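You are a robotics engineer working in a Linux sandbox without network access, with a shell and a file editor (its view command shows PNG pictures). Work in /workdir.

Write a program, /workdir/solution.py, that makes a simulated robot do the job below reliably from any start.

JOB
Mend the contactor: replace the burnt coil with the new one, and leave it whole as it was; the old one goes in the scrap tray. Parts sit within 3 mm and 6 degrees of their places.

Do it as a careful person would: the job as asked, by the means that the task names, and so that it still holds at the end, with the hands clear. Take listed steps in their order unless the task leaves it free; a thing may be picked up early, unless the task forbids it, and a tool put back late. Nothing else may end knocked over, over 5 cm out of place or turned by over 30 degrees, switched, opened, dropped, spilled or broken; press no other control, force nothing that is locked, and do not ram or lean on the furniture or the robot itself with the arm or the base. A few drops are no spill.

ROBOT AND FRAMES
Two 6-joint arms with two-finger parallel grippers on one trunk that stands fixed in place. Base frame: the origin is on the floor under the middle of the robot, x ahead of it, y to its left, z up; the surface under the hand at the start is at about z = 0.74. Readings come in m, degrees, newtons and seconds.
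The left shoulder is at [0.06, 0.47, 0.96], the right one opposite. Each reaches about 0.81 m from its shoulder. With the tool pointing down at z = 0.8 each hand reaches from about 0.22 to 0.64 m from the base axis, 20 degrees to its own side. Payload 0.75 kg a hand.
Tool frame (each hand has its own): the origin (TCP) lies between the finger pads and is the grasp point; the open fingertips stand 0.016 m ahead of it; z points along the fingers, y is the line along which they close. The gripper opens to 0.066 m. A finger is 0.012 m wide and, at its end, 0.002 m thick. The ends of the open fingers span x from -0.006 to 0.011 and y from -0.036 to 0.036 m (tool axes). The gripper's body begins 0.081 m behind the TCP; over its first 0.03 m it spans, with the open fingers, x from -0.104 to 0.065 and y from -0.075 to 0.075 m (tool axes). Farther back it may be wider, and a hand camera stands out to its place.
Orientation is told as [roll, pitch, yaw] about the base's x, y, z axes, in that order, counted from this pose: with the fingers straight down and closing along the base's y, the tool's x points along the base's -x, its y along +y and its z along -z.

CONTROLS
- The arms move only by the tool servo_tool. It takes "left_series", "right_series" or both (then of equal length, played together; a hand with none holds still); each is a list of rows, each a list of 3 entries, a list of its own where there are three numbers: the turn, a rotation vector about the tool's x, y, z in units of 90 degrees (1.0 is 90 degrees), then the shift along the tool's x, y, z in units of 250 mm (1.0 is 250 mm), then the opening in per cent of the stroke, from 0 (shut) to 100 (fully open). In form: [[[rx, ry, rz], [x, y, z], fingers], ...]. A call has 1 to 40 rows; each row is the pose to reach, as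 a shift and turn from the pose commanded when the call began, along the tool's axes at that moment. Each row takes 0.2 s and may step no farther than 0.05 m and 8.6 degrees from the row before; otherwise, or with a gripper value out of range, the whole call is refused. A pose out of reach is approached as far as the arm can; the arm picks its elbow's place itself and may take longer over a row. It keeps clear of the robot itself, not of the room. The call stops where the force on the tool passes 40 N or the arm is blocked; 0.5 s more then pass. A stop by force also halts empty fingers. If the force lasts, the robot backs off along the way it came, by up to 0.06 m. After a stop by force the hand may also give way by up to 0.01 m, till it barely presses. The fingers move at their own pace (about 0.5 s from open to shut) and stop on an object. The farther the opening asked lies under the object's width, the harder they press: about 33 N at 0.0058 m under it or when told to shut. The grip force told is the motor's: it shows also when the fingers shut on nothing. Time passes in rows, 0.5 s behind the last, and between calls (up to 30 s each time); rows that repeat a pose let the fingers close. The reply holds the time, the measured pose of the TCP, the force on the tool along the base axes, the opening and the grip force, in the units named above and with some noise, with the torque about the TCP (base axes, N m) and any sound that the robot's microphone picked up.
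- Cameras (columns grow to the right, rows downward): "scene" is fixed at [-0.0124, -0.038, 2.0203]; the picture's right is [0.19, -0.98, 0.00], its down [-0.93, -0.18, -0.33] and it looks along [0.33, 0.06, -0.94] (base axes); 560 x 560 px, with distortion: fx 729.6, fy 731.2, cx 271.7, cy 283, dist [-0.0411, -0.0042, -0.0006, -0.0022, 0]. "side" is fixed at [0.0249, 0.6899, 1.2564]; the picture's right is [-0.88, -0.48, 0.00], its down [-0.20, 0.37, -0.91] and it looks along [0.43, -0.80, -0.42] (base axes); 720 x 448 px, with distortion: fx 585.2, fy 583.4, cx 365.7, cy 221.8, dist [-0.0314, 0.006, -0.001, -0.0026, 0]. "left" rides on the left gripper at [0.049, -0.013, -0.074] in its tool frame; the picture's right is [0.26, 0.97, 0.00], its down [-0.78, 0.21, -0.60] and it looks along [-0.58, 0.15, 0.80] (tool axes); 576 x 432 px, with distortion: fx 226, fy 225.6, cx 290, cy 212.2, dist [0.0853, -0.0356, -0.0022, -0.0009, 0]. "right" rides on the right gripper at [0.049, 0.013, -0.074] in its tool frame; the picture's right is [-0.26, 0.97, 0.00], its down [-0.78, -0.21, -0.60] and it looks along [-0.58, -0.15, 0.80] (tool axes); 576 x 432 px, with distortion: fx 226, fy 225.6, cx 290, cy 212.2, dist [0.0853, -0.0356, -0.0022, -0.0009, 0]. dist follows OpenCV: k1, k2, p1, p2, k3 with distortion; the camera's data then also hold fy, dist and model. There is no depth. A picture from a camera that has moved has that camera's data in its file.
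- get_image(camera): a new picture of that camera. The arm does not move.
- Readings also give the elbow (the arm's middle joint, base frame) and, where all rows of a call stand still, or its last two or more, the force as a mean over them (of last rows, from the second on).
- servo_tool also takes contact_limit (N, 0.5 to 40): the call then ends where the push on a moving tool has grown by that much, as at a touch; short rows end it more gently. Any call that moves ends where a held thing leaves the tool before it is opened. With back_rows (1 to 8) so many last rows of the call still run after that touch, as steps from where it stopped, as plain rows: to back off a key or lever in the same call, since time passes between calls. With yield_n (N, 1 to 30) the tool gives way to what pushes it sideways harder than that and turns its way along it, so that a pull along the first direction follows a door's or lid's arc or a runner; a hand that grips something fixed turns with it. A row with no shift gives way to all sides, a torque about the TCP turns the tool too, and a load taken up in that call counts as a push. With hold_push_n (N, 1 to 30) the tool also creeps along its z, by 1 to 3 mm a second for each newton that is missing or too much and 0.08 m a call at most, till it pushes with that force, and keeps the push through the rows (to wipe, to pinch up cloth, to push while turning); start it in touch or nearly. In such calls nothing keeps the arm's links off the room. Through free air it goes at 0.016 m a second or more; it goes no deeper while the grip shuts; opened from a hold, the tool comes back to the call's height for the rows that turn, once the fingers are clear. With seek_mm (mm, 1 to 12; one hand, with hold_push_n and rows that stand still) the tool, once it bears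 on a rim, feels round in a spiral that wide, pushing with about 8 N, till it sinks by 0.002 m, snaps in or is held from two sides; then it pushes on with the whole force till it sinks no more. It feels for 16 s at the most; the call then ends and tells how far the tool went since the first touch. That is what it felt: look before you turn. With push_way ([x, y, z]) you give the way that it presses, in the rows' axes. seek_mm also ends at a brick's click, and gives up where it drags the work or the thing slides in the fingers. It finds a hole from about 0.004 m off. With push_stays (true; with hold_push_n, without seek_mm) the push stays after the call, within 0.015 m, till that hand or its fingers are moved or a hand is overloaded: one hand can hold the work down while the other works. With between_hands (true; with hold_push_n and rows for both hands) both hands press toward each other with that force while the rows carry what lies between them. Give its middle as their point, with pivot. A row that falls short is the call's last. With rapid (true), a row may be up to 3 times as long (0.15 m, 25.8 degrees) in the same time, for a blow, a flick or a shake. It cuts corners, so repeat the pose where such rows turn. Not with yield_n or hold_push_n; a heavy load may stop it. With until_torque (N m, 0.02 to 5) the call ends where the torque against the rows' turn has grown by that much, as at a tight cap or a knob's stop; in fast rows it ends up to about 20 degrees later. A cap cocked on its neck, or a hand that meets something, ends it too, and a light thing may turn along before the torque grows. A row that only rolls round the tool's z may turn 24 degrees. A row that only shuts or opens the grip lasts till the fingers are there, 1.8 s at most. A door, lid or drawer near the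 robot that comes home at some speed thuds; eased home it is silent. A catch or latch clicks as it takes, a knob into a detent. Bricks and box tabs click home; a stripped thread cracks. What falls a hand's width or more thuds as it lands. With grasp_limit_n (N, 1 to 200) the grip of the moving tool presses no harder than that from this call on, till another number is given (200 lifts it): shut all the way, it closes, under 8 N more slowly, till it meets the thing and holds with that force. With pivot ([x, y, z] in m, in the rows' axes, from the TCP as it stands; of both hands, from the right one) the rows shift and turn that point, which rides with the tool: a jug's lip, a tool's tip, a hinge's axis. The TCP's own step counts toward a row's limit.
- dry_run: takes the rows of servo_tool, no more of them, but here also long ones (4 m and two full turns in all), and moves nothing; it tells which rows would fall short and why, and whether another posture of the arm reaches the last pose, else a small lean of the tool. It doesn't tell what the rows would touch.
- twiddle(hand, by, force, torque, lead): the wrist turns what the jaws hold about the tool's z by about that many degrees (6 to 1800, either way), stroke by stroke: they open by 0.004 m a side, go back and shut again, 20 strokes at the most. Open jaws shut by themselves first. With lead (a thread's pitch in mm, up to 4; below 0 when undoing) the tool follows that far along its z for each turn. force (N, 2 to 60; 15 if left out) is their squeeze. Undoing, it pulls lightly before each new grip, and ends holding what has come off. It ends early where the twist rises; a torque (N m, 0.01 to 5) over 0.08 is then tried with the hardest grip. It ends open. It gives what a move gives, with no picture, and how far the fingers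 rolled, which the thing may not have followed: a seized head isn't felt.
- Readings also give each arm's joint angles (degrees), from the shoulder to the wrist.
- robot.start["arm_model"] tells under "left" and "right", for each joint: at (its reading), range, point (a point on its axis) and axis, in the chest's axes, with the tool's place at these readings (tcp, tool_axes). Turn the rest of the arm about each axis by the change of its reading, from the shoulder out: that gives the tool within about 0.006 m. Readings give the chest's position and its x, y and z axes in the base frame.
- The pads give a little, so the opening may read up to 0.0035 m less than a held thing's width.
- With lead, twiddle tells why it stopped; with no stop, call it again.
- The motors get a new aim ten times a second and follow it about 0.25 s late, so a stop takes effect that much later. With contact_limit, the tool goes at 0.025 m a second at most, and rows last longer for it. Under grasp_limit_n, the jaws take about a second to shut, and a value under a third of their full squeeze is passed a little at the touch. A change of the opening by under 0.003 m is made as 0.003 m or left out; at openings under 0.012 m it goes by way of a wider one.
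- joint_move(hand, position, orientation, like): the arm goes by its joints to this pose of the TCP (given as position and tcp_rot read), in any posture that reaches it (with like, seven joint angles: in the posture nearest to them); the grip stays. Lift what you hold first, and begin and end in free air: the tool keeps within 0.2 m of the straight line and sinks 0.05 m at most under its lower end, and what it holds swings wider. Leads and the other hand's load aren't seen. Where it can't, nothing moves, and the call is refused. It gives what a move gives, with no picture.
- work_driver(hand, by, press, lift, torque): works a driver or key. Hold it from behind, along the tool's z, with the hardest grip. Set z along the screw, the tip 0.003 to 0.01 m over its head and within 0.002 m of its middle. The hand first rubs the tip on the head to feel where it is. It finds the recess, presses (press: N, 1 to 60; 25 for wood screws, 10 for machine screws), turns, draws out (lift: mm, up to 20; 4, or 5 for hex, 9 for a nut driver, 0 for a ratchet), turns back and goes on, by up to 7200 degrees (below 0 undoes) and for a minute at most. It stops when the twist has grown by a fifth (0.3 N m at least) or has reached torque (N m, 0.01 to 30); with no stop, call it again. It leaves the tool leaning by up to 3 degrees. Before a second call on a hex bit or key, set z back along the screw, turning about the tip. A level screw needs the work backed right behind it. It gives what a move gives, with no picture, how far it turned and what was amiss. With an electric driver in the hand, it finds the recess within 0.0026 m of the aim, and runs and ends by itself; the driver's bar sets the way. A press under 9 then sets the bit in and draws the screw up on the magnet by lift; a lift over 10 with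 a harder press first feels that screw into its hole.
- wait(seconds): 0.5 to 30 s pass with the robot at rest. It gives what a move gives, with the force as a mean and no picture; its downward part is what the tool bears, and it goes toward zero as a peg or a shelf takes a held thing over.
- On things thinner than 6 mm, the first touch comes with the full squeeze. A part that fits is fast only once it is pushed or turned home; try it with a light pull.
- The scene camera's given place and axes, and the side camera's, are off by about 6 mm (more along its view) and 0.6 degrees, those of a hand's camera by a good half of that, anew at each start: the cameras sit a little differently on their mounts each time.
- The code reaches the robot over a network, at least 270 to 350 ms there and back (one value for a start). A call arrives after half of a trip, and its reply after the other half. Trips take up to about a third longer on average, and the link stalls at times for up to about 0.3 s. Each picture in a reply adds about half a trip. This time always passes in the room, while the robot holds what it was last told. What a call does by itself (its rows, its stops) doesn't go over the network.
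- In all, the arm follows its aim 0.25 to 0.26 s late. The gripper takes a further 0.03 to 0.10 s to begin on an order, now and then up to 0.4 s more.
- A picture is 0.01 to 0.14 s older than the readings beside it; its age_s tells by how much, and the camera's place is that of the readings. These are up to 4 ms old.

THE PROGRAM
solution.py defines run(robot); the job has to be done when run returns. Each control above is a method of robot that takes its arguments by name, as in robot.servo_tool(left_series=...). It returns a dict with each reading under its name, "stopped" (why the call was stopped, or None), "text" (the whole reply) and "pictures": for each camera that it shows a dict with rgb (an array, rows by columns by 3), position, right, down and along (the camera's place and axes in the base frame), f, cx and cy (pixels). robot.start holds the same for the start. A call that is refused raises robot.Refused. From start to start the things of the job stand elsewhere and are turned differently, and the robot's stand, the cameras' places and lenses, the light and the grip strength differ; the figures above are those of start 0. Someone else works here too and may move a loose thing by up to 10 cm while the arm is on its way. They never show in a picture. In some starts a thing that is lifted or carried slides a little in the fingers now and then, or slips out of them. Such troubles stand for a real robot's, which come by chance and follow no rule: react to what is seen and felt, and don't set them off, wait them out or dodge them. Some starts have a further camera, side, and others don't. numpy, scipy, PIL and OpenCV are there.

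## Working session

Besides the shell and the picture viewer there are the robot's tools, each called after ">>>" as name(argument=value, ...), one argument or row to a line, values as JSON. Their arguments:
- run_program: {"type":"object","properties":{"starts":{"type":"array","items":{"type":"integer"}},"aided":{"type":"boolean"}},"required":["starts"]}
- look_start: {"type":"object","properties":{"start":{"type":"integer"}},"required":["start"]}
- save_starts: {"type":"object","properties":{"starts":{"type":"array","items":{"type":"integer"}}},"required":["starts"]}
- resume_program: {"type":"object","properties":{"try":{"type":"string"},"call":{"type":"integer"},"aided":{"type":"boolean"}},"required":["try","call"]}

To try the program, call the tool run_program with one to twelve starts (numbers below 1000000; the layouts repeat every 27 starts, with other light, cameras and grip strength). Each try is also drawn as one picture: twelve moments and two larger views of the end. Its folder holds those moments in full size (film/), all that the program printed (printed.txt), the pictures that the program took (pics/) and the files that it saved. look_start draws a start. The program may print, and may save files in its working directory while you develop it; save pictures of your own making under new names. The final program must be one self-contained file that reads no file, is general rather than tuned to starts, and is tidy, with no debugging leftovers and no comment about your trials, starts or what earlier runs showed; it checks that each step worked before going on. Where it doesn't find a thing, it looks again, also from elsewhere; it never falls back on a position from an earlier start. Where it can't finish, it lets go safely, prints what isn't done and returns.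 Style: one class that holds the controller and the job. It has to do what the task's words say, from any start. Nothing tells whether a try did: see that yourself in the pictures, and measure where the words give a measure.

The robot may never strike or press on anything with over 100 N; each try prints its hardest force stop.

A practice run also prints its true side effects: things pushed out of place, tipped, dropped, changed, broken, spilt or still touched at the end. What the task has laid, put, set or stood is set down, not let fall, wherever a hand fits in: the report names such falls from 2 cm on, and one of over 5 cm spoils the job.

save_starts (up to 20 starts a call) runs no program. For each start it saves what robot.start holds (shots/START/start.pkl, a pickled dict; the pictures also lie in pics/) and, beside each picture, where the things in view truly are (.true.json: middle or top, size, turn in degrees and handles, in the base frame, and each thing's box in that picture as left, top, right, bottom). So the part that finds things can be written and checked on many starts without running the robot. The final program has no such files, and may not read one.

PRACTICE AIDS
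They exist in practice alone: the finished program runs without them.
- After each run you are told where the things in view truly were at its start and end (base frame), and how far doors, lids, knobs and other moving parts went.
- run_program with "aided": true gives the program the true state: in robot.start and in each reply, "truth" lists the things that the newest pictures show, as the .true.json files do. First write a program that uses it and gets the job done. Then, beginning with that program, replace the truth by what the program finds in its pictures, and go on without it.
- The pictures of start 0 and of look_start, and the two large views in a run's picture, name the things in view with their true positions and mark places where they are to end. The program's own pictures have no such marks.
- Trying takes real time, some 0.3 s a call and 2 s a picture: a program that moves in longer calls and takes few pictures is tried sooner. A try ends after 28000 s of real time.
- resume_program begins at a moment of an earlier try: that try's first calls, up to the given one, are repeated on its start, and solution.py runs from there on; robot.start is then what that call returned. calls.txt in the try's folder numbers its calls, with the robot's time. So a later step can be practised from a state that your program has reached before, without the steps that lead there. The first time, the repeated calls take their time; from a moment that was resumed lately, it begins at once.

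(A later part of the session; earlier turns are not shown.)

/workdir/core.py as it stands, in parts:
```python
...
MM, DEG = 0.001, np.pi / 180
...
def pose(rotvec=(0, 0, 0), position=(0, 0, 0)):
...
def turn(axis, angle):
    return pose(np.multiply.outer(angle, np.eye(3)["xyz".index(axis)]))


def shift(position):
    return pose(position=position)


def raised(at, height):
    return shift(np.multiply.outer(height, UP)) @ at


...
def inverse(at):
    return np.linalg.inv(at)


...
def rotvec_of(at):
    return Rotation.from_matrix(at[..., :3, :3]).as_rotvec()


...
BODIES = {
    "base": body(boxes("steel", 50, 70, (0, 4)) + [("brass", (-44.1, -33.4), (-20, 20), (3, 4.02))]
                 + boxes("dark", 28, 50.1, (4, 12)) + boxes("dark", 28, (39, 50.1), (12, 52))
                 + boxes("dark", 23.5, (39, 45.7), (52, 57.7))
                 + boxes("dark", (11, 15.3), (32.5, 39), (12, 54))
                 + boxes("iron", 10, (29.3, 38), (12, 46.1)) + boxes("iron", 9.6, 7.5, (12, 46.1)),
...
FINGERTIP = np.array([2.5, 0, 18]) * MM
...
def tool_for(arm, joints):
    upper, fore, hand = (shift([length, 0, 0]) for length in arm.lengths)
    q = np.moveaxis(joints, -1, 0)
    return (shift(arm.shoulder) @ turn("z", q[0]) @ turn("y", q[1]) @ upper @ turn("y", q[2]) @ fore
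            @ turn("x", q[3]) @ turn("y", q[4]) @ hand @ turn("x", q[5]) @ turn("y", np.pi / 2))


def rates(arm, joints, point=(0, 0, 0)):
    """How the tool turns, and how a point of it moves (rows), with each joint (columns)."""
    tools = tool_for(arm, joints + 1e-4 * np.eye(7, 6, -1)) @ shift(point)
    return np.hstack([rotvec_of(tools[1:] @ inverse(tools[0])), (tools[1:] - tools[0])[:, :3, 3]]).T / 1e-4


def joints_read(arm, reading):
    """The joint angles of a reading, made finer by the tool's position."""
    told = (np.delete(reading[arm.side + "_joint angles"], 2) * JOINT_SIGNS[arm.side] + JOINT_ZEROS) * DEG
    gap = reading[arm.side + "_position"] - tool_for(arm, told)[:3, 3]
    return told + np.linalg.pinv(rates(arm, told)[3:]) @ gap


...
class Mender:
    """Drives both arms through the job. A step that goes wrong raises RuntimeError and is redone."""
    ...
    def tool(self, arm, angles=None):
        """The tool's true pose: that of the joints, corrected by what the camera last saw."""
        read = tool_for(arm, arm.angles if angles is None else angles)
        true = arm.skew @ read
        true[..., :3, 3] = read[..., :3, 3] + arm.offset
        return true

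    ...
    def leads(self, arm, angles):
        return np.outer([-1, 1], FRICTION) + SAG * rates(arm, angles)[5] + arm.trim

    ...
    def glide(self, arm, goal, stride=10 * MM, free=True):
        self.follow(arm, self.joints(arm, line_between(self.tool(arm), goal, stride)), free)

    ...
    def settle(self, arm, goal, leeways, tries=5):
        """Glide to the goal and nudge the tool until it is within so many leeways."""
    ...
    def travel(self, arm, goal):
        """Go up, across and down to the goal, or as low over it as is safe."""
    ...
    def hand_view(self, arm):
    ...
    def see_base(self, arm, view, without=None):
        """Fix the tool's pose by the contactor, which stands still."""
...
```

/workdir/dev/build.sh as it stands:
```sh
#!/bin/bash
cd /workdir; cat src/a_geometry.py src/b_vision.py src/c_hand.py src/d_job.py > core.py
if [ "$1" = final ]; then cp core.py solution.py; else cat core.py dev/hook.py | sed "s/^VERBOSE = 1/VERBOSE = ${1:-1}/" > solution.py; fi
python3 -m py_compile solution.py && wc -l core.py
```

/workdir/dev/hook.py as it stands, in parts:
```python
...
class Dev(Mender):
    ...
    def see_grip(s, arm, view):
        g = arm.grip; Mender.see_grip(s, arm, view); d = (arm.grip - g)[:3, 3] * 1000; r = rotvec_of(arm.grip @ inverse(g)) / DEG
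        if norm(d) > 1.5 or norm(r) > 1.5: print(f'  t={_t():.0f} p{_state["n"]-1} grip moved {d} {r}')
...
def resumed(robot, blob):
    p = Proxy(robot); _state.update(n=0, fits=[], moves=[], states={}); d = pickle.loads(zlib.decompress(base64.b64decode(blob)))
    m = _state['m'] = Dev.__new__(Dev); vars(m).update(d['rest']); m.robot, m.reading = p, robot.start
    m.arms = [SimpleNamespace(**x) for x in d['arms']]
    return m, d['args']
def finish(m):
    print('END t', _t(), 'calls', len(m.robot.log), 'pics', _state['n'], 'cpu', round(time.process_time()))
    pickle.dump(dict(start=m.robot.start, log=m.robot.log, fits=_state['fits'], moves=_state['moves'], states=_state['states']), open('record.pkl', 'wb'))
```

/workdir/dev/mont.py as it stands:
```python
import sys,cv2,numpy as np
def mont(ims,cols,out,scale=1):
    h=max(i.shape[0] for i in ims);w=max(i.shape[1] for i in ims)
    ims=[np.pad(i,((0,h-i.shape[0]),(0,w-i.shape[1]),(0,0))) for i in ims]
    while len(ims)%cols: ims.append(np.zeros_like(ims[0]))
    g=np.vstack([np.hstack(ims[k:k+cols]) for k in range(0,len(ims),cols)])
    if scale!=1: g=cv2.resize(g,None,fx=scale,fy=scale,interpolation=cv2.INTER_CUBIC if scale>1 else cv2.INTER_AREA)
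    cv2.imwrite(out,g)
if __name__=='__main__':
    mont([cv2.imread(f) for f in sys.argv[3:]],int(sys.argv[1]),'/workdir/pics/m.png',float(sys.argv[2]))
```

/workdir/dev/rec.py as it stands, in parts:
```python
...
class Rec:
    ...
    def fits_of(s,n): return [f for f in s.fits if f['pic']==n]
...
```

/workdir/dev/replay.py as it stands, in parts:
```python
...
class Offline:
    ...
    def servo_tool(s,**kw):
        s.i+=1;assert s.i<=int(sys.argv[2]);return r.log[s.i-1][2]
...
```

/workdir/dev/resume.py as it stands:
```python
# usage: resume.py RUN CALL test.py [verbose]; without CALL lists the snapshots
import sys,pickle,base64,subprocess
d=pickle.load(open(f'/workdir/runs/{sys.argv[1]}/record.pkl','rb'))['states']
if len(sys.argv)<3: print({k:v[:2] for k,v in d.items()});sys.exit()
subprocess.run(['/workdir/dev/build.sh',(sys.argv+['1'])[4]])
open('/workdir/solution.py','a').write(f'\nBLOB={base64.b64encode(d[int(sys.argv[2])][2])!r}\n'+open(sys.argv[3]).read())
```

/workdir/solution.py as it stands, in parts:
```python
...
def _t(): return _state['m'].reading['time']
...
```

```bash
cd /workdir && cat > dev/t13.py <<'E'
def run(robot):
    m, args = resumed(robot, BLOB); arm = m.arms[args[1] == 'right']; seat = args[2]; name = arm.holds; shape = BODIES[name]
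    def rows_to(tools):
        out, at = [], inverse(tool_for(arm, arm.aim))
        return [[(rotvec_of(s) / (np.pi / 2)).tolist(), (s[:3, 3] / .25).tolist(), 0.0] for s in at @ tools]
    res = []
    for yaw, lean, z, y in [(yaw, lean, z, y) for yaw, lean in ((-90, 0), (-90, 15), (-90, 30), (0, 0), (0, 20), (-45, 15), (-180, 0), (-135, 15)) for z, y in ((.762, .0), (.762, .1), (.762, .2), (.762, .3), (.84, .1), (.762, -.1))]:
        xs = np.arange(.33, .13, -.005)
        tools = shift(np.stack([xs, 0 * xs + y, 0 * xs + z], 1)) @ turn('y', -lean * DEG) @ turn('z', yaw * DEG) @ turn('y', np.pi)
        try: o = m.robot.dry_run(left_series=rows_to(tools)); t = o['text']
        except Exception as e: t = repr(e)
        res.append((yaw, lean, z, y, t)); print(yaw, lean, z, y, t[:260].replace('\n', ' | '))
    pickle.dump(res, open('dry.pkl', 'wb'))
    try:
        m.travel(arm, seat @ inverse(arm.grip))
        for off in ((0, 0), (0, 2.5), (0, -2.5), (2.5, 0), (-2.5, 0), (2, 2), (-2, -2)):
            for k in range(2):
                v = m.hand_view(arm); m.see_grip(arm, v); m.see_base(arm, v)
                m.settle(arm, raised(seat @ shift([off[0] * MM, off[1] * MM, 0]), shape.rim - shape.seat + 4 * MM) @ inverse(arm.grip), 1.2, tries=3)
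            def where(): d = inverse(seat) @ m.tool(arm) @ arm.grip; return f'{d[:3,3]*1000} {rotvec_of(d)/DEG}'
            print('OFF', off, 'start', where(), 't', _t())
            m.reading = m.robot.servo_tool(left_series=[[[0, 0, 0], [0, 0, 0], 0]] * 3, hold_push_n=10, seek_mm=4, push_way=(-m.tool(arm)[2, :3]).tolist())
            arm.angles = joints_read(arm, m.reading)
            print([l for l in m.reading['text'].split('\n') if not l.startswith(('right_', 'chest', 'left_', 'time'))], m.reading['left_wrist_force'])
            print('   end', where(), 't', _t())
            v = m.hand_view(arm); m.see_grip(arm, v); m.see_base(arm, v); print('   seen', where())
            arm.aim = arm.angles + m.leads(arm, arm.angles).mean(0)
            m.glide(arm, raised(m.tool(arm), 28 * MM))
            T = tool_for(arm, arm.angles) @ turn('y', np.pi)
            m.reading = m.robot.joint_move(hand='left', position=T[:3, 3].tolist(), orientation=Rotation.from_matrix(T[:3, :3]).as_euler('xyz', degrees=True).tolist(), like=m.reading['left_joint angles'])
            arm.aim = arm.angles; arm.angles = joints_read(arm, m.reading); arm.trim[:] = 0
            print('   joint_move lead', (arm.aim - arm.angles) / DEG, 't', _t(), [l for l in m.reading['text'].split('\n') if not l.startswith(('right_', 'chest', 'left_', 'time'))])
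    except Exception: print(traceback.format_exc())
    finish(m)
E
python3 dev/resume.py 012_start3 176 dev/t13.py 2
```

```text
1129 core.py
```

>>> resume_program(
  try="012_start3",
  call=176,
)

```text
start 3: the program ran to its end; ended at 426 s after 127 calls; force stops 2, the hardest at 40 N; side effects: ct armature is still touched; picture: runs/013_start3/film.png
truly, at the start (base frame, m): new coil middle [0.299, -0.109, 0.755], turned -146.0 degrees; arc cover middle [0.35, -0.005, 0.809], turned -90.0 degrees; burnt coil middle [0.35, -0.005, 0.767], turned -90.0 degrees; scrap tray top [0.355, -0.22, 0.744], turned -90.0 degrees; scrap tray middle [0.355, -0.22, 0.755], turned -90.0 degrees; blue plug middle [0.275, -0.421, 0.746], turned -90.0 degrees; black plug middle [0.315, -0.433, 0.746], turned -90.0 degrees; brown plug middle [0.235, -0.421, 0.746], turned -90.0 degrees; green plug middle [0.195, -0.433, 0.746], turned -90.0 degrees; leaflet middle [0.572, -0.047, 0.873], turned -79.0 degrees; wiring chart middle [0.649, -0.52, 0.873], turned -90.0 degrees
truly, at the end (base frame, m): new coil middle [0.35, -0.005, 0.767], turned -93.0 degrees; iron armature middle [0.35, 0.002, 0.801], turned -90.0 degrees; contact carrier middle [0.246, 0.077, 0.75], turned -88.0 degrees; arc cover middle [0.329, 0.171, 0.757], turned -89.0 degrees; burnt coil middle [0.356, -0.218, 0.759], turned -135.0 degrees; scrap tray top [0.356, -0.219, 0.744], turned -90.0 degrees; leaflet middle [0.572, -0.047, 0.873], turned -79.0 degrees; scrap tray middle [0.356, -0.219, 0.755], turned -90.0 degrees; black plug middle [0.315, -0.433, 0.746], turned -90.0 degrees; blue plug middle [0.275, -0.421, 0.746], turned -90.0 degrees; brown plug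 middle [0.235, -0.421, 0.746], turned -90.0 degrees; green plug middle [0.195, -0.433, 0.746], turned -90.0 degrees; wiring chart middle [0.649, -0.52, 0.873], turned -90.0 degrees
19 p17 grip moved [-0.64 -0.16 -3.64] [-0.    0.41  0.31]
   fit p17 ['base', 'new coil'] s=0.84 n=651 u=0.2 d=[-0.23 -0.24  0.58] r=[-0.19  0.19 -0.16]
   seen [-8.99  4.02  9.01] [-0.32 -1.01 -1.82]
     mv t=422 glide n=3 z=82.7 e=[ -4.2   5.1 -14.9] want=[ 0.   -1.78 -1.9   0.    3.62  0.7 ] miss=[ 0.06  1.72 -0.27 -0.59  1.    0.5 ] F=[0.7, -1.2, -10.2]
   joint_move lead [-0.01 -0.65  0.12 -0.   -0.04  0.  ] t 422.6 ['stops so far: 1, the hardest at 40 N']
   fit p18 ['armature'] s=0.74 n=140 u=1.4 d=[-0.09  2.45  0.91] r=[ 0.79  0.08 -0.05]
  t=423 p18 grip moved [ 2.71 -0.12 -0.16] [0.07 0.78 0.09]
   fit p18 ['base', 'new coil'] s=0.84 n=460 u=0.3 d=[ 0.36 -0.31 -0.08] r=[-0.01 -0.05  0.04]
     mv t=425 glide n=2 z=70.8 e=[ 0.15  7.53 -4.92] want=[ 0.67  4.59 -9.3  -0.6   1.74 -1.02] miss=[0.31 0.27 0.65 0.2  0.93 0.42] F=[-17.2, 34.4, 3.2]
  t=426 call 127 HEARD None STOP stopped in row 1 (left hand): the force on the tool passed its limit at 40 N (the readings are from after the stop); the commanded pose is now the measured one F=[-13.7, 25.4, -2.1] w=19.5
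     mv t=426 nudge n=1 z=71.7 e=[ 0.7   8.06 -4.1 ] want=[ 0.   -0.66  0.   -0.99 -1.42 -0.25] miss=[ 0.15  0.96 -0.75  0.88  2.09  0.55] F=[-13.7, 25.4, -2.1]
Traceback (most recent call last):
  File "solution.py", line 1238, in run
    m.settle(arm, raised(seat @ shift([off[0] * MM, off[1] * MM, 0]), shape.rim - shape.seat + 4 * MM) @ inverse(arm.grip), 1.2, tries=3)
    ~~~~~~~~^^^^^^^^^^^^^^^^^^^^^^^^^^^^^^^^^^^^^^^^^^^^^^^^^^^^^^^^^^^^^^^^^^^^^^^^^^^^^^^^^^^^^^^^^^^^^^^^^^^^^^^^^^^^^^^^^^^^^^^^^^^^^
  File "solution.py", line 708, in settle
    self.nudge(arm, goal)
    ~~~~~~~~~~^^^^^^^^^^^
  File "solution.py", line 699, in nudge
    self.follow(arm, [arm.angles + steps[best]], free)
    ~~~~~~~~~~~^^^^^^^^^^^^^^^^^^^^^^^^^^^^^^^^^^^^^^^
  File "solution.py", line 1169, in follow
    try: Mender.follow(s, arm, path, free)
         ~~~~~~~~~~~~~^^^^^^^^^^^^^^^^^^^^
  File "solution.py", line 677, in follow
    self.command(arm, aims[1:])
    ~~~~~~~~~~~~^^^^^^^^^^^^^^^
  File "solution.py", line 1175, in command
    try: Mender.command(s, arm, aims)
         ~~~~~~~~~~~~~~^^^^^^^^^^^^^^
  File "solution.py", line 666, in command
    raise RuntimeError(self.reading["stopped"])
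RuntimeError: stopped in row 1 (left hand): the force on the tool passed its limit at 40 N (the readings are from after the stop); the commanded pose is now the measured one

END t 426.0 calls 127 pics 19 cpu 15
```

```bash
cd /workdir && grep -v "   fit" runs/013_start3/printed.txt | grep -v "mv t.*nudge" | cut -c1-330
```

```text
-90 0 0.762 0.0 left hand would fall short: row 25, 26, 27, 28, 29, 30, 31, 32, 33, 34, 35, 36, 37, 38, 39, 40 (row 25: the arm would meet the robot's body; short by 0.005 m and 0.0 degrees; no clear posture reaches the last pose from here)
-90 0 0.762 0.1 left hand would fall short: row 25, 26, 27, 28, 29, 30, 31, 32, 33, 34, 35, 36, 37, 38, 39, 40 (row 25: the arm would meet the robot's body; short by 0.005 m and 0.0 degrees; no clear posture reaches the last pose from here)
-90 0 0.762 0.2 left hand would fall short: row 25, 26, 27, 28, 29, 30, 31, 32, 33, 34, 35, 36, 37, 38, 39, 40 (row 25: the arm would meet the robot's body; short by 0.006 m and 0.0 degrees; no clear posture reaches the last pose from here)
-90 0 0.762 0.3 left hand would fall short: row 25, 26, 27, 28, 29, 30, 31, 32, 33, 34, 35, 36, 37, 38, 39, 40 (row 25: the arm would meet the robot's body; short by 0.006 m and 0.0 degrees; no clear posture reaches the last pose from here)
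-90 0 0.84 0.1 left hand would fall short: row 31, 32, 35, 39, 40 (row 31: the arm would meet the robot's body; short by 0.008 m and 0.0 degrees; no clear posture reaches the last pose from here; it does with the tool turned by [30.0, 0.0, 0.0] degrees about the base axes)
-90 0 0.762 -0.1 left hand would fall short: row 1, 2, 3, 4, 5, 6, 7, 8, 9, 10, 11, 12, 13, 14, 15, 16, 25, 26, 27, 28, 29, 30, 31, 32, 33, 34, 35, 36, 37, 38, 39, 40 (row 1: joint 2 at its end (1 is at the shoulder); short by 0.033 m and 2.0 degrees; no clear posture reaches 
-90 15 0.762 0.0 left hand would fall short: row 14, 15, 16, 17, 18, 19, 20, 21, 22, 23, 24, 25, 26, 27, 28, 29, 30, 31, 32, 33, 34, 35, 36, 37, 38, 39, 40 (row 14: the arm would meet the robot's body; short by 0.006 m and 0.0 degrees; no clear posture reaches the last pose fr
-90 15 0.762 0.1 left hand would fall short: row 14, 15, 16, 17, 18, 19, 20, 21, 22, 23, 24, 25, 26, 27, 28, 29, 30, 31, 32, 33, 34, 35, 36, 37, 38, 39, 40 (row 14: the arm would meet the robot's body; short by 0.007 m and 0.0 degrees; no clear posture reaches the last pose fr
-90 15 0.762 0.2 left hand would fall short: row 14, 15, 16, 17, 18, 19, 20, 21, 22, 23, 24, 25, 26, 27, 28, 29, 30, 31, 32, 33, 34, 35, 36, 37, 38, 39, 40 (row 14: the arm would meet the robot's body; short by 0.007 m and 0.0 degrees; no clear posture reaches the last pose fr
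-90 15 0.762 0.3 left hand would fall short: row 14, 15, 16, 17, 18, 19, 20, 21, 22, 23, 24, 25, 26, 27, 28, 29, 30, 31, 32, 33, 34, 35, 36, 37, 38, 39, 40 (row 14: the arm would meet the robot's body; short by 0.008 m and 0.0 degrees; no clear posture reaches the last pose fr
-90 15 0.84 0.1 left hand would fall short: row 31, 32, 33, 34, 35, 36, 37, 38, 39, 40 (row 31: the arm would meet the robot's body; short by 0.006 m and 0.0 degrees; no clear posture reaches the last pose from here)
-90 15 0.762 -0.1 left hand would fall short: row 1, 2, 3, 4, 5, 6, 14, 15, 16, 17, 18, 19, 20, 21, 22, 23, 24, 25, 26, 27, 28, 29, 30, 31, 32, 33, 34, 35, 36, 37, 38, 39, 40 (row 1: joint 2 at its end (1 is at the shoulder); short by 0.013 m and 1.0 degrees; no clear posture r
-90 30 0.762 0.0 left hand would fall short: row 10, 11, 12, 13, 14, 15, 16, 17, 18, 19, 20, 21, 22, 23, 24, 25, 26, 27, 28, 29, 30, 31, 32, 33, 34, 35, 36, 37, 38, 39, 40 (row 10: the arm would meet the robot's body; short by 0.006 m and 0.0 degrees; no clear posture reaches 
-90 30 0.762 0.1 left hand would fall short: row 10, 11, 12, 13, 14, 15, 16, 17, 18, 19, 20, 21, 22, 23, 24, 25, 26, 27, 28, 29, 30, 31, 32, 33, 34, 35, 36, 37, 38, 39, 40 (row 10: the arm would meet the robot's body; short by 0.006 m and 0.0 degrees; no clear posture reaches 
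-90 30 0.762 0.2 left hand would fall short: row 10, 11, 12, 13, 14, 15, 16, 17, 18, 19, 20, 21, 22, 23, 24, 25, 26, 27, 28, 29, 30, 31, 32, 33, 34, 35, 36, 37, 38, 39, 40 (row 10: the arm would meet the robot's body; short by 0.007 m and 0.0 degrees; no clear posture reaches 
-90 30 0.762 0.3 left hand would fall short: row 10, 11, 12, 13, 14, 15, 16, 17, 18, 19, 20, 21, 22, 23, 24, 25, 26, 27, 28, 29, 30, 31, 32, 33, 34, 35, 36, 37, 38, 39, 40 (row 10: the arm would meet the robot's body; short by 0.007 m and 0.0 degrees; no clear posture reaches 
-90 30 0.84 0.1 left hand would fall short: row 32, 33, 34, 35, 36, 37, 38, 39, 40 (row 32: the arm would meet the robot's body; short by 0.007 m and 0.0 degrees; no clear posture reaches the last pose from here)
-90 30 0.762 -0.1 left hand would fall short: row 10, 11, 12, 13, 14, 15, 16, 17, 18, 19, 20, 21, 22, 23, 24, 25, 26, 27, 28, 29, 30, 31, 32, 33, 34, 35, 36, 37, 38, 39, 40 (row 10: the arm would meet the robot's body; short by 0.006 m and 0.0 degrees; no clear posture reaches 
0 0 0.762 0.0 left hand would fall short: row 27, 28, 29, 30, 31, 32, 33, 34, 35, 36, 37, 38, 39, 40 (row 27: the arm would meet the robot's body; short by 0.005 m and 0.0 degrees; no clear posture reaches the last pose from here)
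0 0 0.762 0.1 left hand would fall short: row 27, 28, 29, 30, 31, 32, 33, 34, 35, 36, 37, 38, 39, 40 (row 27: the arm would meet the robot's body; short by 0.005 m and 0.0 degrees; no clear posture reaches the last pose from here)
0 0 0.762 0.2 left hand would fall short: row 27, 28, 29, 30, 31, 32, 33, 34, 35, 36, 37, 38, 39, 40 (row 27: the arm would meet the robot's body; short by 0.006 m and 0.0 degrees; no clear posture reaches the last pose from here)
0 0 0.762 0.3 left hand would fall short: row 27, 28, 29, 30, 31, 32, 33, 34, 35, 36, 37, 38, 39, 40 (row 27: the arm would meet the robot's body; short by 0.006 m and 0.0 degrees; no clear posture reaches the last pose from here)
0 0 0.84 0.1 left hand would fall short: row 32, 33, 34, 35, 38, 39, 40 (row 32: the arm would meet the robot's body; short by 0.004 m and 0.0 degrees; no clear posture reaches the last pose from here; it does with the tool turned by [0.0, 30.0, 0.0] degrees about the base
0 0 0.762 -0.1 left hand would fall short: row 1, 2, 3, 4, 5, 6, 7, 8, 9, 10, 11, 12, 13, 14, 15, 16, 27, 28, 29, 30, 31, 32, 33, 34, 35, 36, 37, 38, 39, 40 (row 1: joint 2 at its end (1 is at the shoulder); short by 0.032 m and 9.0 degrees; no clear posture reaches the last
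0 20 0.762 0.0 left hand would fall short: row 15, 16, 17, 18, 19, 20, 21, 22, 23, 24, 25, 26, 27, 28, 29, 30, 31, 32, 33, 34, 35, 36, 37, 38, 39, 40 (row 15: the arm would meet the robot's body; short by 0.006 m and 0.0 degrees; no clear posture reaches the last pose from h
0 20 0.762 0.1 left hand would fall short: row 15, 16, 17, 18, 19, 20, 21, 22, 23, 24, 25, 26, 27, 28, 29, 30, 31, 32, 33, 34, 35, 36, 37, 38, 39, 40 (row 15: the arm would meet the robot's body; short by 0.007 m and 0.0 degrees; no clear posture reaches the last pose from h
0 20 0.762 0.2 left hand would fall short: row 15, 16, 17, 18, 19, 20, 21, 22, 23, 24, 25, 26, 27, 28, 29, 30, 31, 32, 33, 34, 35, 36, 37, 38, 39, 40 (row 15: the arm would meet the robot's body; short by 0.007 m and 0.0 degrees; no clear posture reaches the last pose from h
0 20 0.762 0.3 left hand would fall short: row 15, 16, 17, 18, 19, 20, 21, 22, 23, 24, 25, 26, 27, 28, 29, 30, 31, 32, 33, 34, 35, 36, 37, 38, 39, 40 (row 15: the arm would meet the robot's body; short by 0.007 m and 0.0 degrees; no clear posture reaches the last pose from h
0 20 0.84 0.1 left hand would fall short: row 32, 33, 34, 35, 36, 37, 38, 39, 40 (row 32: the arm would meet the robot's body; short by 0.006 m and 0.0 degrees; no clear posture reaches the last pose from here)
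0 20 0.762 -0.1 left hand would fall short: row 1, 2, 3, 15, 16, 17, 18, 19, 20, 21, 22, 23, 24, 25, 26, 27, 28, 29, 30, 31, 32, 33, 34, 35, 36, 37, 38, 39, 40 (row 1: joint 2 at its end (1 is at the shoulder); short by 0.007 m and 2.0 degrees; no clear posture reaches the la
-45 15 0.762 0.0 left hand would fall short: row 17, 18, 19, 20, 21, 22, 23, 24, 25, 26, 27, 28, 29, 30, 31, 32, 33, 34, 35, 36, 37, 38, 39, 40 (row 17: the arm would meet the robot's body; short by 0.008 m and 0.0 degrees; no clear posture reaches the last pose from here)
-45 15 0.762 0.1 left hand would fall short: row 16, 17, 18, 19, 20, 21, 22, 23, 24, 25, 26, 27, 28, 29, 30, 31, 32, 33, 34, 35, 36, 37, 38, 39, 40 (row 16: the arm would meet the robot's body; short by 0.004 m and 0.0 degrees; no clear posture reaches the last pose from here)
-45 15 0.762 0.2 left hand would fall short: row 16, 17, 18, 19, 20, 21, 22, 23, 24, 25, 26, 27, 28, 29, 30, 31, 32, 33, 34, 35, 36, 37, 38, 39, 40 (row 16: the arm would meet the robot's body; short by 0.004 m and 0.0 degrees; no clear posture reaches the last pose from here)
-45 15 0.762 0.3 left hand would fall short: row 16, 17, 18, 19, 20, 21, 22, 23, 24, 25, 26, 27, 28, 29, 30, 31, 32, 33, 34, 35, 36, 37, 38, 39, 40 (row 16: the arm would meet the robot's body; short by 0.005 m and 0.0 degrees; no clear posture reaches the last pose from here)
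-45 15 0.84 0.1 left hand would fall short: row 31, 32, 33, 34, 35, 36, 37, 38, 39, 40 (row 31: the arm would meet the robot's body; short by 0.008 m and 0.0 degrees; no clear posture reaches the last pose from here)
-45 15 0.762 -0.1 left hand would fall short: row 1, 2, 3, 4, 5, 6, 17, 18, 19, 20, 21, 22, 23, 24, 25, 26, 27, 28, 29, 30, 31, 32, 33, 34, 35, 36, 37, 38, 39, 40 (row 1: joint 2 at its end (1 is at the shoulder); short by 0.012 m and 2.0 degrees; no clear posture reaches the l
-180 0 0.762 0.0 left hand would fall short: row 27, 28, 29, 30, 31, 32, 33, 34, 35, 36, 37, 38, 39, 40 (row 27: the arm would meet the robot's body; short by 0.004 m and 0.0 degrees; no clear posture reaches the last pose from here)
-180 0 0.762 0.1 left hand would fall short: row 27, 28, 29, 30, 31, 32, 33, 34, 35, 36, 37, 38, 39, 40 (row 27: the arm would meet the robot's body; short by 0.004 m and 0.0 degrees; no clear posture reaches the last pose from here)
-180 0 0.762 0.2 left hand would fall short: row 27, 28, 29, 30, 31, 32, 33, 34, 35, 36, 37, 38, 39, 40 (row 27: the arm would meet the robot's body; short by 0.005 m and 0.0 degrees; no clear posture reaches the last pose from here)
-180 0 0.762 0.3 left hand would fall short: row 27, 28, 29, 30, 31, 32, 33, 34, 35, 36, 37, 38, 39, 40 (row 27: the arm would meet the robot's body; short by 0.005 m and 0.0 degrees; no clear posture reaches the last pose from here)
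-180 0 0.84 0.1 left hand would fall short: row 32, 33, 34, 35, 38, 39, 40 (row 32: the arm would meet the robot's body; short by 0.003 m and 0.0 degrees; no clear posture reaches the last pose from here; it does with the tool turned by [0.0, -30.0, 0.0] degrees about the bas
-180 0 0.762 -0.1 left hand would fall short: row 1, 2, 3, 4, 5, 6, 7, 8, 9, 10, 11, 12, 13, 14, 15, 16, 27, 28, 29, 30, 31, 32, 33, 34, 35, 36, 37, 38, 39, 40 (row 1: joint 2 at its end (1 is at the shoulder); short by 0.035 m and 9.0 degrees; no clear posture reaches the last
-135 15 0.762 0.0 left hand would fall short: row 16, 17, 18, 19, 20, 21, 22, 23, 24, 25, 26, 27, 28, 29, 30, 31, 32, 33, 34, 35, 36, 37, 38, 39, 40 (row 16: the arm would meet the robot's body; short by 0.005 m and 0.0 degrees; no clear posture reaches the last pose from here)
-135 15 0.762 0.1 left hand would fall short: row 16, 17, 18, 19, 20, 21, 22, 23, 24, 25, 26, 27, 28, 29, 30, 31, 32, 33, 34, 35, 36, 37, 38, 39, 40 (row 16: the arm would meet the robot's body; short by 0.006 m and 0.0 degrees; no clear posture reaches the last pose from here)
-135 15 0.762 0.2 left hand would fall short: row 16, 17, 18, 19, 20, 21, 22, 23, 24, 25, 26, 27, 28, 29, 30, 31, 32, 33, 34, 35, 36, 37, 38, 39, 40 (row 16: the arm would meet the robot's body; short by 0.006 m and 0.0 degrees; no clear posture reaches the last pose from here)
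-135 15 0.762 0.3 left hand would fall short: row 16, 17, 18, 19, 20, 21, 22, 23, 24, 25, 26, 27, 28, 29, 30, 31, 32, 33, 34, 35, 36, 37, 38, 39, 40 (row 16: the arm would meet the robot's body; short by 0.007 m and 0.0 degrees; no clear posture reaches the last pose from here)
-135 15 0.84 0.1 left hand would fall short: row 31, 32, 33, 34, 35, 36, 37, 38, 39, 40 (row 31: the arm would meet the robot's body; short by 0.003 m and 0.0 degrees; no clear posture reaches the last pose from here)
-135 15 0.762 -0.1 left hand would fall short: row 1, 2, 3, 4, 5, 6, 16, 17, 18, 19, 20, 21, 22, 23, 24, 25, 26, 27, 28, 29, 30, 31, 32, 33, 34, 35, 36, 37, 38, 39, 40 (row 1: joint 2 at its end (1 is at the shoulder); short by 0.013 m and 2.0 degrees; no clear posture reaches t
     mv t=288 travel n=17 z=89.8 e=[ 0.61  0.95 -4.3 ] want=[-25.76   6.85 -31.48  21.2   16.93 -45.5 ] miss=[ 0.26  0.53 -0.11 -0.61  0.05  0.8 ] F=[-10.2, 15.5, -1.2]
OFF (0, 0) start [-0.35 -0.91 17.66] [ 0.54  0.72 -0.36] t 296.6
["left joints allow a turn about the tool's z of: [120.0, -220.0]", 'the left tool went since the first touch: [0.0011, -0.0003, -0.0066]', 'stopped in row 3 (left hand): it sank and bears again, or is held from two sides; the commanded pose is now the measured one'] [0.0, -0.5, 0.3]
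   end [  6.38 -10.89   5.67] [-2.49 -0.43 -0.44] t 302.1
   seen [  6.87 -10.42   5.62] [-1.92 -0.67 -0.58]
     mv t=305 glide n=3 z=94.4 e=[ 1.1 -0.3 -7.8] want=[ 0.   -2.74 -0.9   1.14  3.5  -1.54] miss=[-0.02  1.2  -0.79  0.47  0.25 -0.26] F=[1.3, -0.5, -12.4]
   joint_move lead [-0.03 -0.51 -0.01  0.01 -0.11  0.  ] t 305.7 []
  t=306 p3 grip moved [-1.74  0.28  2.57] [ 0.23 -5.98  0.14]
     mv t=308 glide n=2 z=83.4 e=[-1.47  0.08 -3.34] want=[-1.54  0.26 -1.6   7.17  5.7  -7.36] miss=[-0.05  0.33  0.05 -0.26 -0.06  0.16] F=[-10.0, 14.4, 0.6]
OFF (0, 2.5) start [-0.3   2.95 15.95] [-0.37  0.14  0.11] t 313.1
["left joints allow a turn about the tool's z of: [140.0, -210.0]", 'the left tool went since the first touch: [0.0061, 0.0008, -0.0038]'] [13.6, -4.7, 11.3]
   end [14.06 -9.05  2.99] [-3.49 -2.59  1.74] t 332.9
  t=333 p5 grip moved [-1.73  0.25 -2.24] [ 0.21 -8.93 -0.19]
   seen [14.37 -9.77  4.54] [-12.32  -2.75   1.44]
     mv t=336 glide n=3 z=79.2 e=[-17.4  -1.4 -21.5] want=[ 0.   -2.62 -1.02  0.42  3.61 -0.59] miss=[-1.47  1.62  1.1  -0.41 -0.62 -0.41] F=[1.7, -0.9, -11.1]
   joint_move lead [-0.01 -0.6   0.01 -0.   -0.29  0.  ] t 337.2 []
  t=337 p6 grip moved [ 0.17 -0.14 -1.46] [ 0.2  -1.95  0.3 ]
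     mv t=340 glide n=4 z=78.7 e=[-0.09  1.58 -4.62] want=[ -1.67   6.29 -15.54   8.12  19.58  -6.  ] miss=[ 0.05  0.37  0.21  0.07 -0.17  0.2 ] F=[-11.2, 20.1, 0.4]
  t=343 p7 grip moved [ 0.28 -0.29 -1.01] [ 0.09  2.11 -0.02]
OFF (0, -2.5) start [-0.94 -1.59 13.59] [ 0.87 -1.08 -0.17] t 347.8
["left joints allow a turn about the tool's z of: [140.0, -200.0]", 'the left tool went since the first touch: [0.0006, 0.0, -0.0058]', 'stopped in row 3 (left hand): it sank and bears again, or is held from two sides; the commanded pose is now the measured one'] [-0.1, -0.4, 0.2]
   end [  5.07 -11.09   7.11] [-2.02 -1.97 -0.17] t 352.8
  t=353 p8 grip moved [ 3.8   0.54 -2.87] [-0.03  4.06  0.34]
   seen [ 5.17 -6.45  9.17] [ 1.75 -2.09 -0.41]
     mv t=355 glide n=3 z=95.3 e=[-2.2  2.5 -5.9] want=[ 0.   -2.29 -1.31 -0.03  3.61  0.06] miss=[-0.05  0.39  0.36 -0.06  0.17 -0.06] F=[-0.7, 1.3, -10.9]
   joint_move lead [-0.05 -0.57 -0.04  0.01 -0.02  0.  ] t 356.4 []
  t=356 p9 grip moved [-3.78 -1.04 -0.01] [-0.21 -1.54 -0.76]
     mv t=359 glide n=2 z=78.4 e=[-3.07 -2.78 -1.07] want=[ 1.25 -0.59  3.13 -2.53 -3.14  2.37] miss=[-0.45  0.41 -0.59  0.13  0.4  -0.17] F=[11.7, -22.5, -5.5]
  t=362 p10 grip moved [-1.37  0.38  2.33] [  0.07 -13.8    0.28]
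     mv t=365 glide n=4 z=76.5 e=[-0.99  1.11 -5.05] want=[ -2.22  10.46 -20.97   6.85  22.78  -3.74] miss=[-0.19  0.12  0.78  0.45 -0.68  0.14] F=[-12.3, 22.1, -0.4]
OFF (2.5, 0) start [ 5.19 -1.16 14.25] [-0.12 -1.11 -0.31] t 368.4
["left joints allow a turn about the tool's z of: [140.0, -200.0]", 'the left tool went since the first touch: [0.0011, -0.0001, -0.0006]', 'stops so far: 1, the hardest at 40 N', 'stopped in row 3 (left hand): the force on the tool passed its limit at 40 N (the readings are from after the stop); the commanded pose is now the me
   end [ 7.96 -1.57 10.57] [ 0.26 -1.53 -0.93] t 374.1
  t=374 p11 grip moved [-0.37  0.12  0.73] [-0.   -2.13  0.34]
   seen [ 7.06 -1.7  10.66] [-1.38 -1.19 -1.42]
     mv t=377 glide n=3 z=96.2 e=[-1.7  2.8 -8.8] want=[ 0.   -1.73 -2.05 -0.06  3.75  0.48] miss=[-0.03  0.5   0.77  0.05 -0.32 -0.28] F=[-0.2, -0.4, -10.6]
   joint_move lead [-0.02 -0.54 -0.02  0.09 -0.15  0.  ] t 377.9 ['stops so far: 1, the hardest at 40 N']
     mv t=380 glide n=1 z=77.5 e=[-0.88  1.61 -5.56] want=[-0.6   0.3   0.7  -0.36 -0.84 -1.96] miss=[ 0.06  0.44  0.25 -0.16 -0.12  0.36] F=[2.1, -3.8, 3.6]
OFF (-2.5, 0) start [-2.99  0.21 16.01] [0.32 0.46 0.17] t 385.1
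["left joints allow a turn about the tool's z of: [140.0, -200.0]", 'the left tool went since the first touch: [0.0004, 0.0, -0.0061]', 'stops so far: 1, the hardest at 40 N', 'stopped in row 3 (left hand): it sank and bears again, or is held from two sides; the commanded pose is now the measured one'] [-5.2, 8.2, -1.1]
   end [  2.76 -10.17   5.24] [-2.46 -1.08 -0.44] t 390.2
  t=390 p14 grip moved [-0.82 -0.19 -1.3 ] [ 0.18 -9.81 -0.44]
   seen [  2.76 -10.71   6.21] [-12.52  -0.99  -0.44]
     mv t=394 glide n=3 z=95.9 e=[-1.2  0.1 -4. ] want=[ 0.   -1.83 -1.86 -0.07  3.67  0.45] miss=[-0.02  0.87 -0.93 -0.23  0.78  0.35] F=[6.2, -12.5, -9.5]
   joint_move lead [-0.06 -0.54 -0.17 -0.02  0.05  0.  ] t 394.8 ['stops so far: 1, the hardest at 40 N']
     mv t=397 glide n=3 z=78.6 e=[-1.91  1.38 -2.61] want=[ -1.2   17.67 -32.18   5.27  24.75   1.44] miss=[-0.12 -4.72 10.   -0.28 -5.15 -0.94] F=[-10.5, 20.4, 1.6]
  t=400 p16 grip moved [-0.2   0.17 -2.04] [-0.06  2.95  0.19]
     mv t=403 glide n=2 z=72.6 e=[-3.66  3.64 -7.23] want=[ 0.79 -4.65  6.63 -1.97 -8.27 -0.81] miss=[-0.15  1.95 -2.22  0.04  2.38  0.21] F=[13.7, -27.4, -1.5]
OFF (2, 2) start [ 0.92  4.17 13.01] [ 1.05  0.95 -1.06] t 406.2
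["left joints allow a turn about the tool's z of: [140.0, -200.0]", 'the left tool went since the first touch: [-0.0107, 0.0015, -0.0028]', 'stops so far: 1, the hardest at 40 N'] [10.8, -20.6, 11.2]
   end [-8.76  5.38  6.24] [-0.94 -0.89 -1.69] t 418.9
  t=419 p17 grip moved [-0.64 -0.16 -3.64] [-0.    0.41  0.31]
   seen [-8.99  4.02  9.01] [-0.32 -1.01 -1.82]
     mv t=422 glide n=3 z=82.7 e=[ -4.2   5.1 -14.9] want=[ 0.   -1.78 -1.9   0.    3.62  0.7 ] miss=[ 0.06  1.72 -0.27 -0.59  1.    0.5 ] F=[0.7, -1.2, -10.2]
   joint_move lead [-0.01 -0.65  0.12 -0.   -0.04  0.  ] t 422.6 ['stops so far: 1, the hardest at 40 N']
  t=423 p18 grip moved [ 2.71 -0.12 -0.16] [0.07 0.78 0.09]
     mv t=425 glide n=2 z=70.8 e=[ 0.15  7.53 -4.92] want=[ 0.67  4.59 -9.3  -0.6   1.74 -1.02] miss=[0.31 0.27 0.65 0.2  0.93 0.42] F=[-17.2, 34.4, 3.2]
  t=426 call 127 HEARD None STOP stopped in row 1 (left hand): the force on the tool passed its limit at 40 N (the readings are from after the stop); the commanded pose is now the measured one F=[-13.7, 25.4, -2.1] w=19.5
Traceback (most recent call last):
  File "solution.py", line 1238, in run
    m.settle(arm, raised(seat @ shift([off[0] * MM, off[1] * MM, 0]), shape.rim - shape.seat + 4 * MM) @ inverse(arm.grip), 1.2, tries=3)
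    ~~~~~~~~^^^^^^^^^^^^^^^^^^^^^^^^^^^^^^^^^^^^^^^^^^^^^^^^^^^^^^^^^^^^^^^^^^^^^^^^^^^^^^^^^^^^^^^^^^^^^^^^^^^^^^^^^^^^^^^^^^^^^^^^^^^^^
  File "solution.py", line 708, in settle
    self.nudge(arm, goal)
    ~~~~~~~~~~^^^^^^^^^^^
  File "solution.py", line 699, in nudge
    self.follow(arm, [arm.angles + steps[best]], free)
    ~~~~~~~~~~~^^^^^^^^^^^^^^^^^^^^^^^^^^^^^^^^^^^^^^^
  File "solution.py", line 1169, in follow
    try: Mender.follow(s, arm, path, free)
         ~~~~~~~~~~~~~^^^^^^^^^^^^^^^^^^^^
  File "solution.py", line 677, in follow
    self.command(arm, aims[1:])
    ~~~~~~~~~~~~^^^^^^^^^^^^^^^
  File "solution.py", line 1175, in command
    try: Mender.command(s, arm, aims)
         ~~~~~~~~~~~~~~^^^^^^^^^^^^^^
  File "solution.py", line 666, in command
    raise RuntimeError(self.reading["stopped"])
RuntimeError: stopped in row 1 (left hand): the force on the tool passed its limit at 40 N (the readings are from after the stop); the commanded pose is now the measured one

END t 426.0 calls 127 pics 19 cpu 15
```

```bash
cd /workdir && cat > dev/m7.py <<'E'
exec(open('/workdir/dev/rec.py').read())
A=[];Y=[];TAG=[]
for run in sys.argv[1:]:
    r=Rec(run);m=Mender(SimpleNamespace(start=r.start));last={}
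    st={a.side:dict(q=a.angles,way=np.zeros(6),lead=np.zeros(6),T=tool_for(a,a.aim)) for a in m.arms};n=0
    for i,(name,kw,o) in enumerate(r.log):
        if name=='servo_tool':
            side=list(kw)[0][:-7];a=m.arms[side=='right'];q=joints_read(a,o);s=st[side];d=q-s['q']
            s['way']=np.where(np.abs(d)>.12*DEG,np.sign(d),s['way']);s['q']=q;s['F']=o[side+'_wrist_force']
        else:
            side=kw['camera'];fs=r.fits_of(n);n+=1
            if side=='scene' or len(fs)<2 or 'base' not in fs[1]['guesses'][0] or not fs[1]['found']: last.pop(side,None);continue
            f=fs[1];a=m.arms[side=='right'];s=st[side]
            cam=f['guesses'][0]['base']@inverse(f['found']['poses']['base'])@f['camera']
            p=o['pictures'][side];rc=pose(Rotation.from_matrix(np.column_stack([p[k] for k in('right','down','along')])).as_rotvec(),p['position'])
            tool=tool_for(a,s['q']);tip=inverse(rc)@tool@shift(FINGERTIP)
            err=np.r_[rotvec_of(cam@inverse(rc)),((cam-rc)@tip)[:3,3]]
            if side in last and np.abs(s['q']-last[side][0]).max()<4*DEG:
                J=rates(a,s['q'],FINGERTIP);out=turn('z',-s['q'][0])[:3,:3];B=np.kron(np.eye(2),out)
                A.append(B@J*(s['way']-last[side][1]));Y.append(B@(err-last[side][2]));TAG.append(run[-6:]+side[0]+list(fs[0]['guesses'][0])[0][:3])
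            last[side]=(s['q'],s['way'].copy(),err)
A,Y,TAG=np.array(A),np.array(Y),np.array(TAG);U=np.r_[[DEG]*3,[MM]*3];W=1/(U*[.15,.15,.1,.3,.3,.5])
def show(k,t):
    c=np.linalg.lstsq((A[k]*W[:,None]).reshape(-1,6),(Y[k]*W).ravel(),rcond=None)[0]
    print(t,k.sum(),'backlash deg',c/DEG,'rms before',(Y[k]/U).std(0),'after',((Y[k]-A[k]@c)/U).std(0))
show(np.ones(len(A),bool),'all')
for t in sorted(set(x[:7] for x in TAG)):
    k=np.array([x.startswith(t) for x in TAG])
    if k.sum()>8:show(k,t)
E
python3 dev/m7.py 012_start1 012_start2 012_start3 012_start5
```

```text
all 129 backlash deg [-0.01 -0.    0.    0.    0.    0.  ] rms before [0.06 0.07 0.06 0.17 0.18 0.27] after [0.06 0.07 0.06 0.17 0.17 0.27]
start1l 10 backlash deg [-0.02  0.01  0.02 -0.01  0.01  0.01] rms before [0.06 0.07 0.07 0.17 0.1  0.39] after [0.06 0.06 0.06 0.12 0.1  0.29]
start3l 19 backlash deg [-0.01  0.01  0.01 -0.    0.   -0.01] rms before [0.05 0.09 0.05 0.19 0.16 0.25] after [0.05 0.09 0.05 0.19 0.11 0.25]
start3r 54 backlash deg [-0.01 -0.   -0.    0.01 -0.    0.  ] rms before [0.05 0.06 0.04 0.15 0.2  0.26] after [0.05 0.06 0.04 0.15 0.18 0.26]
start5l 40 backlash deg [ 0.   -0.    0.    0.    0.01  0.01] rms before [0.07 0.08 0.07 0.16 0.18 0.25] after [0.07 0.08 0.07 0.16 0.17 0.25]
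```

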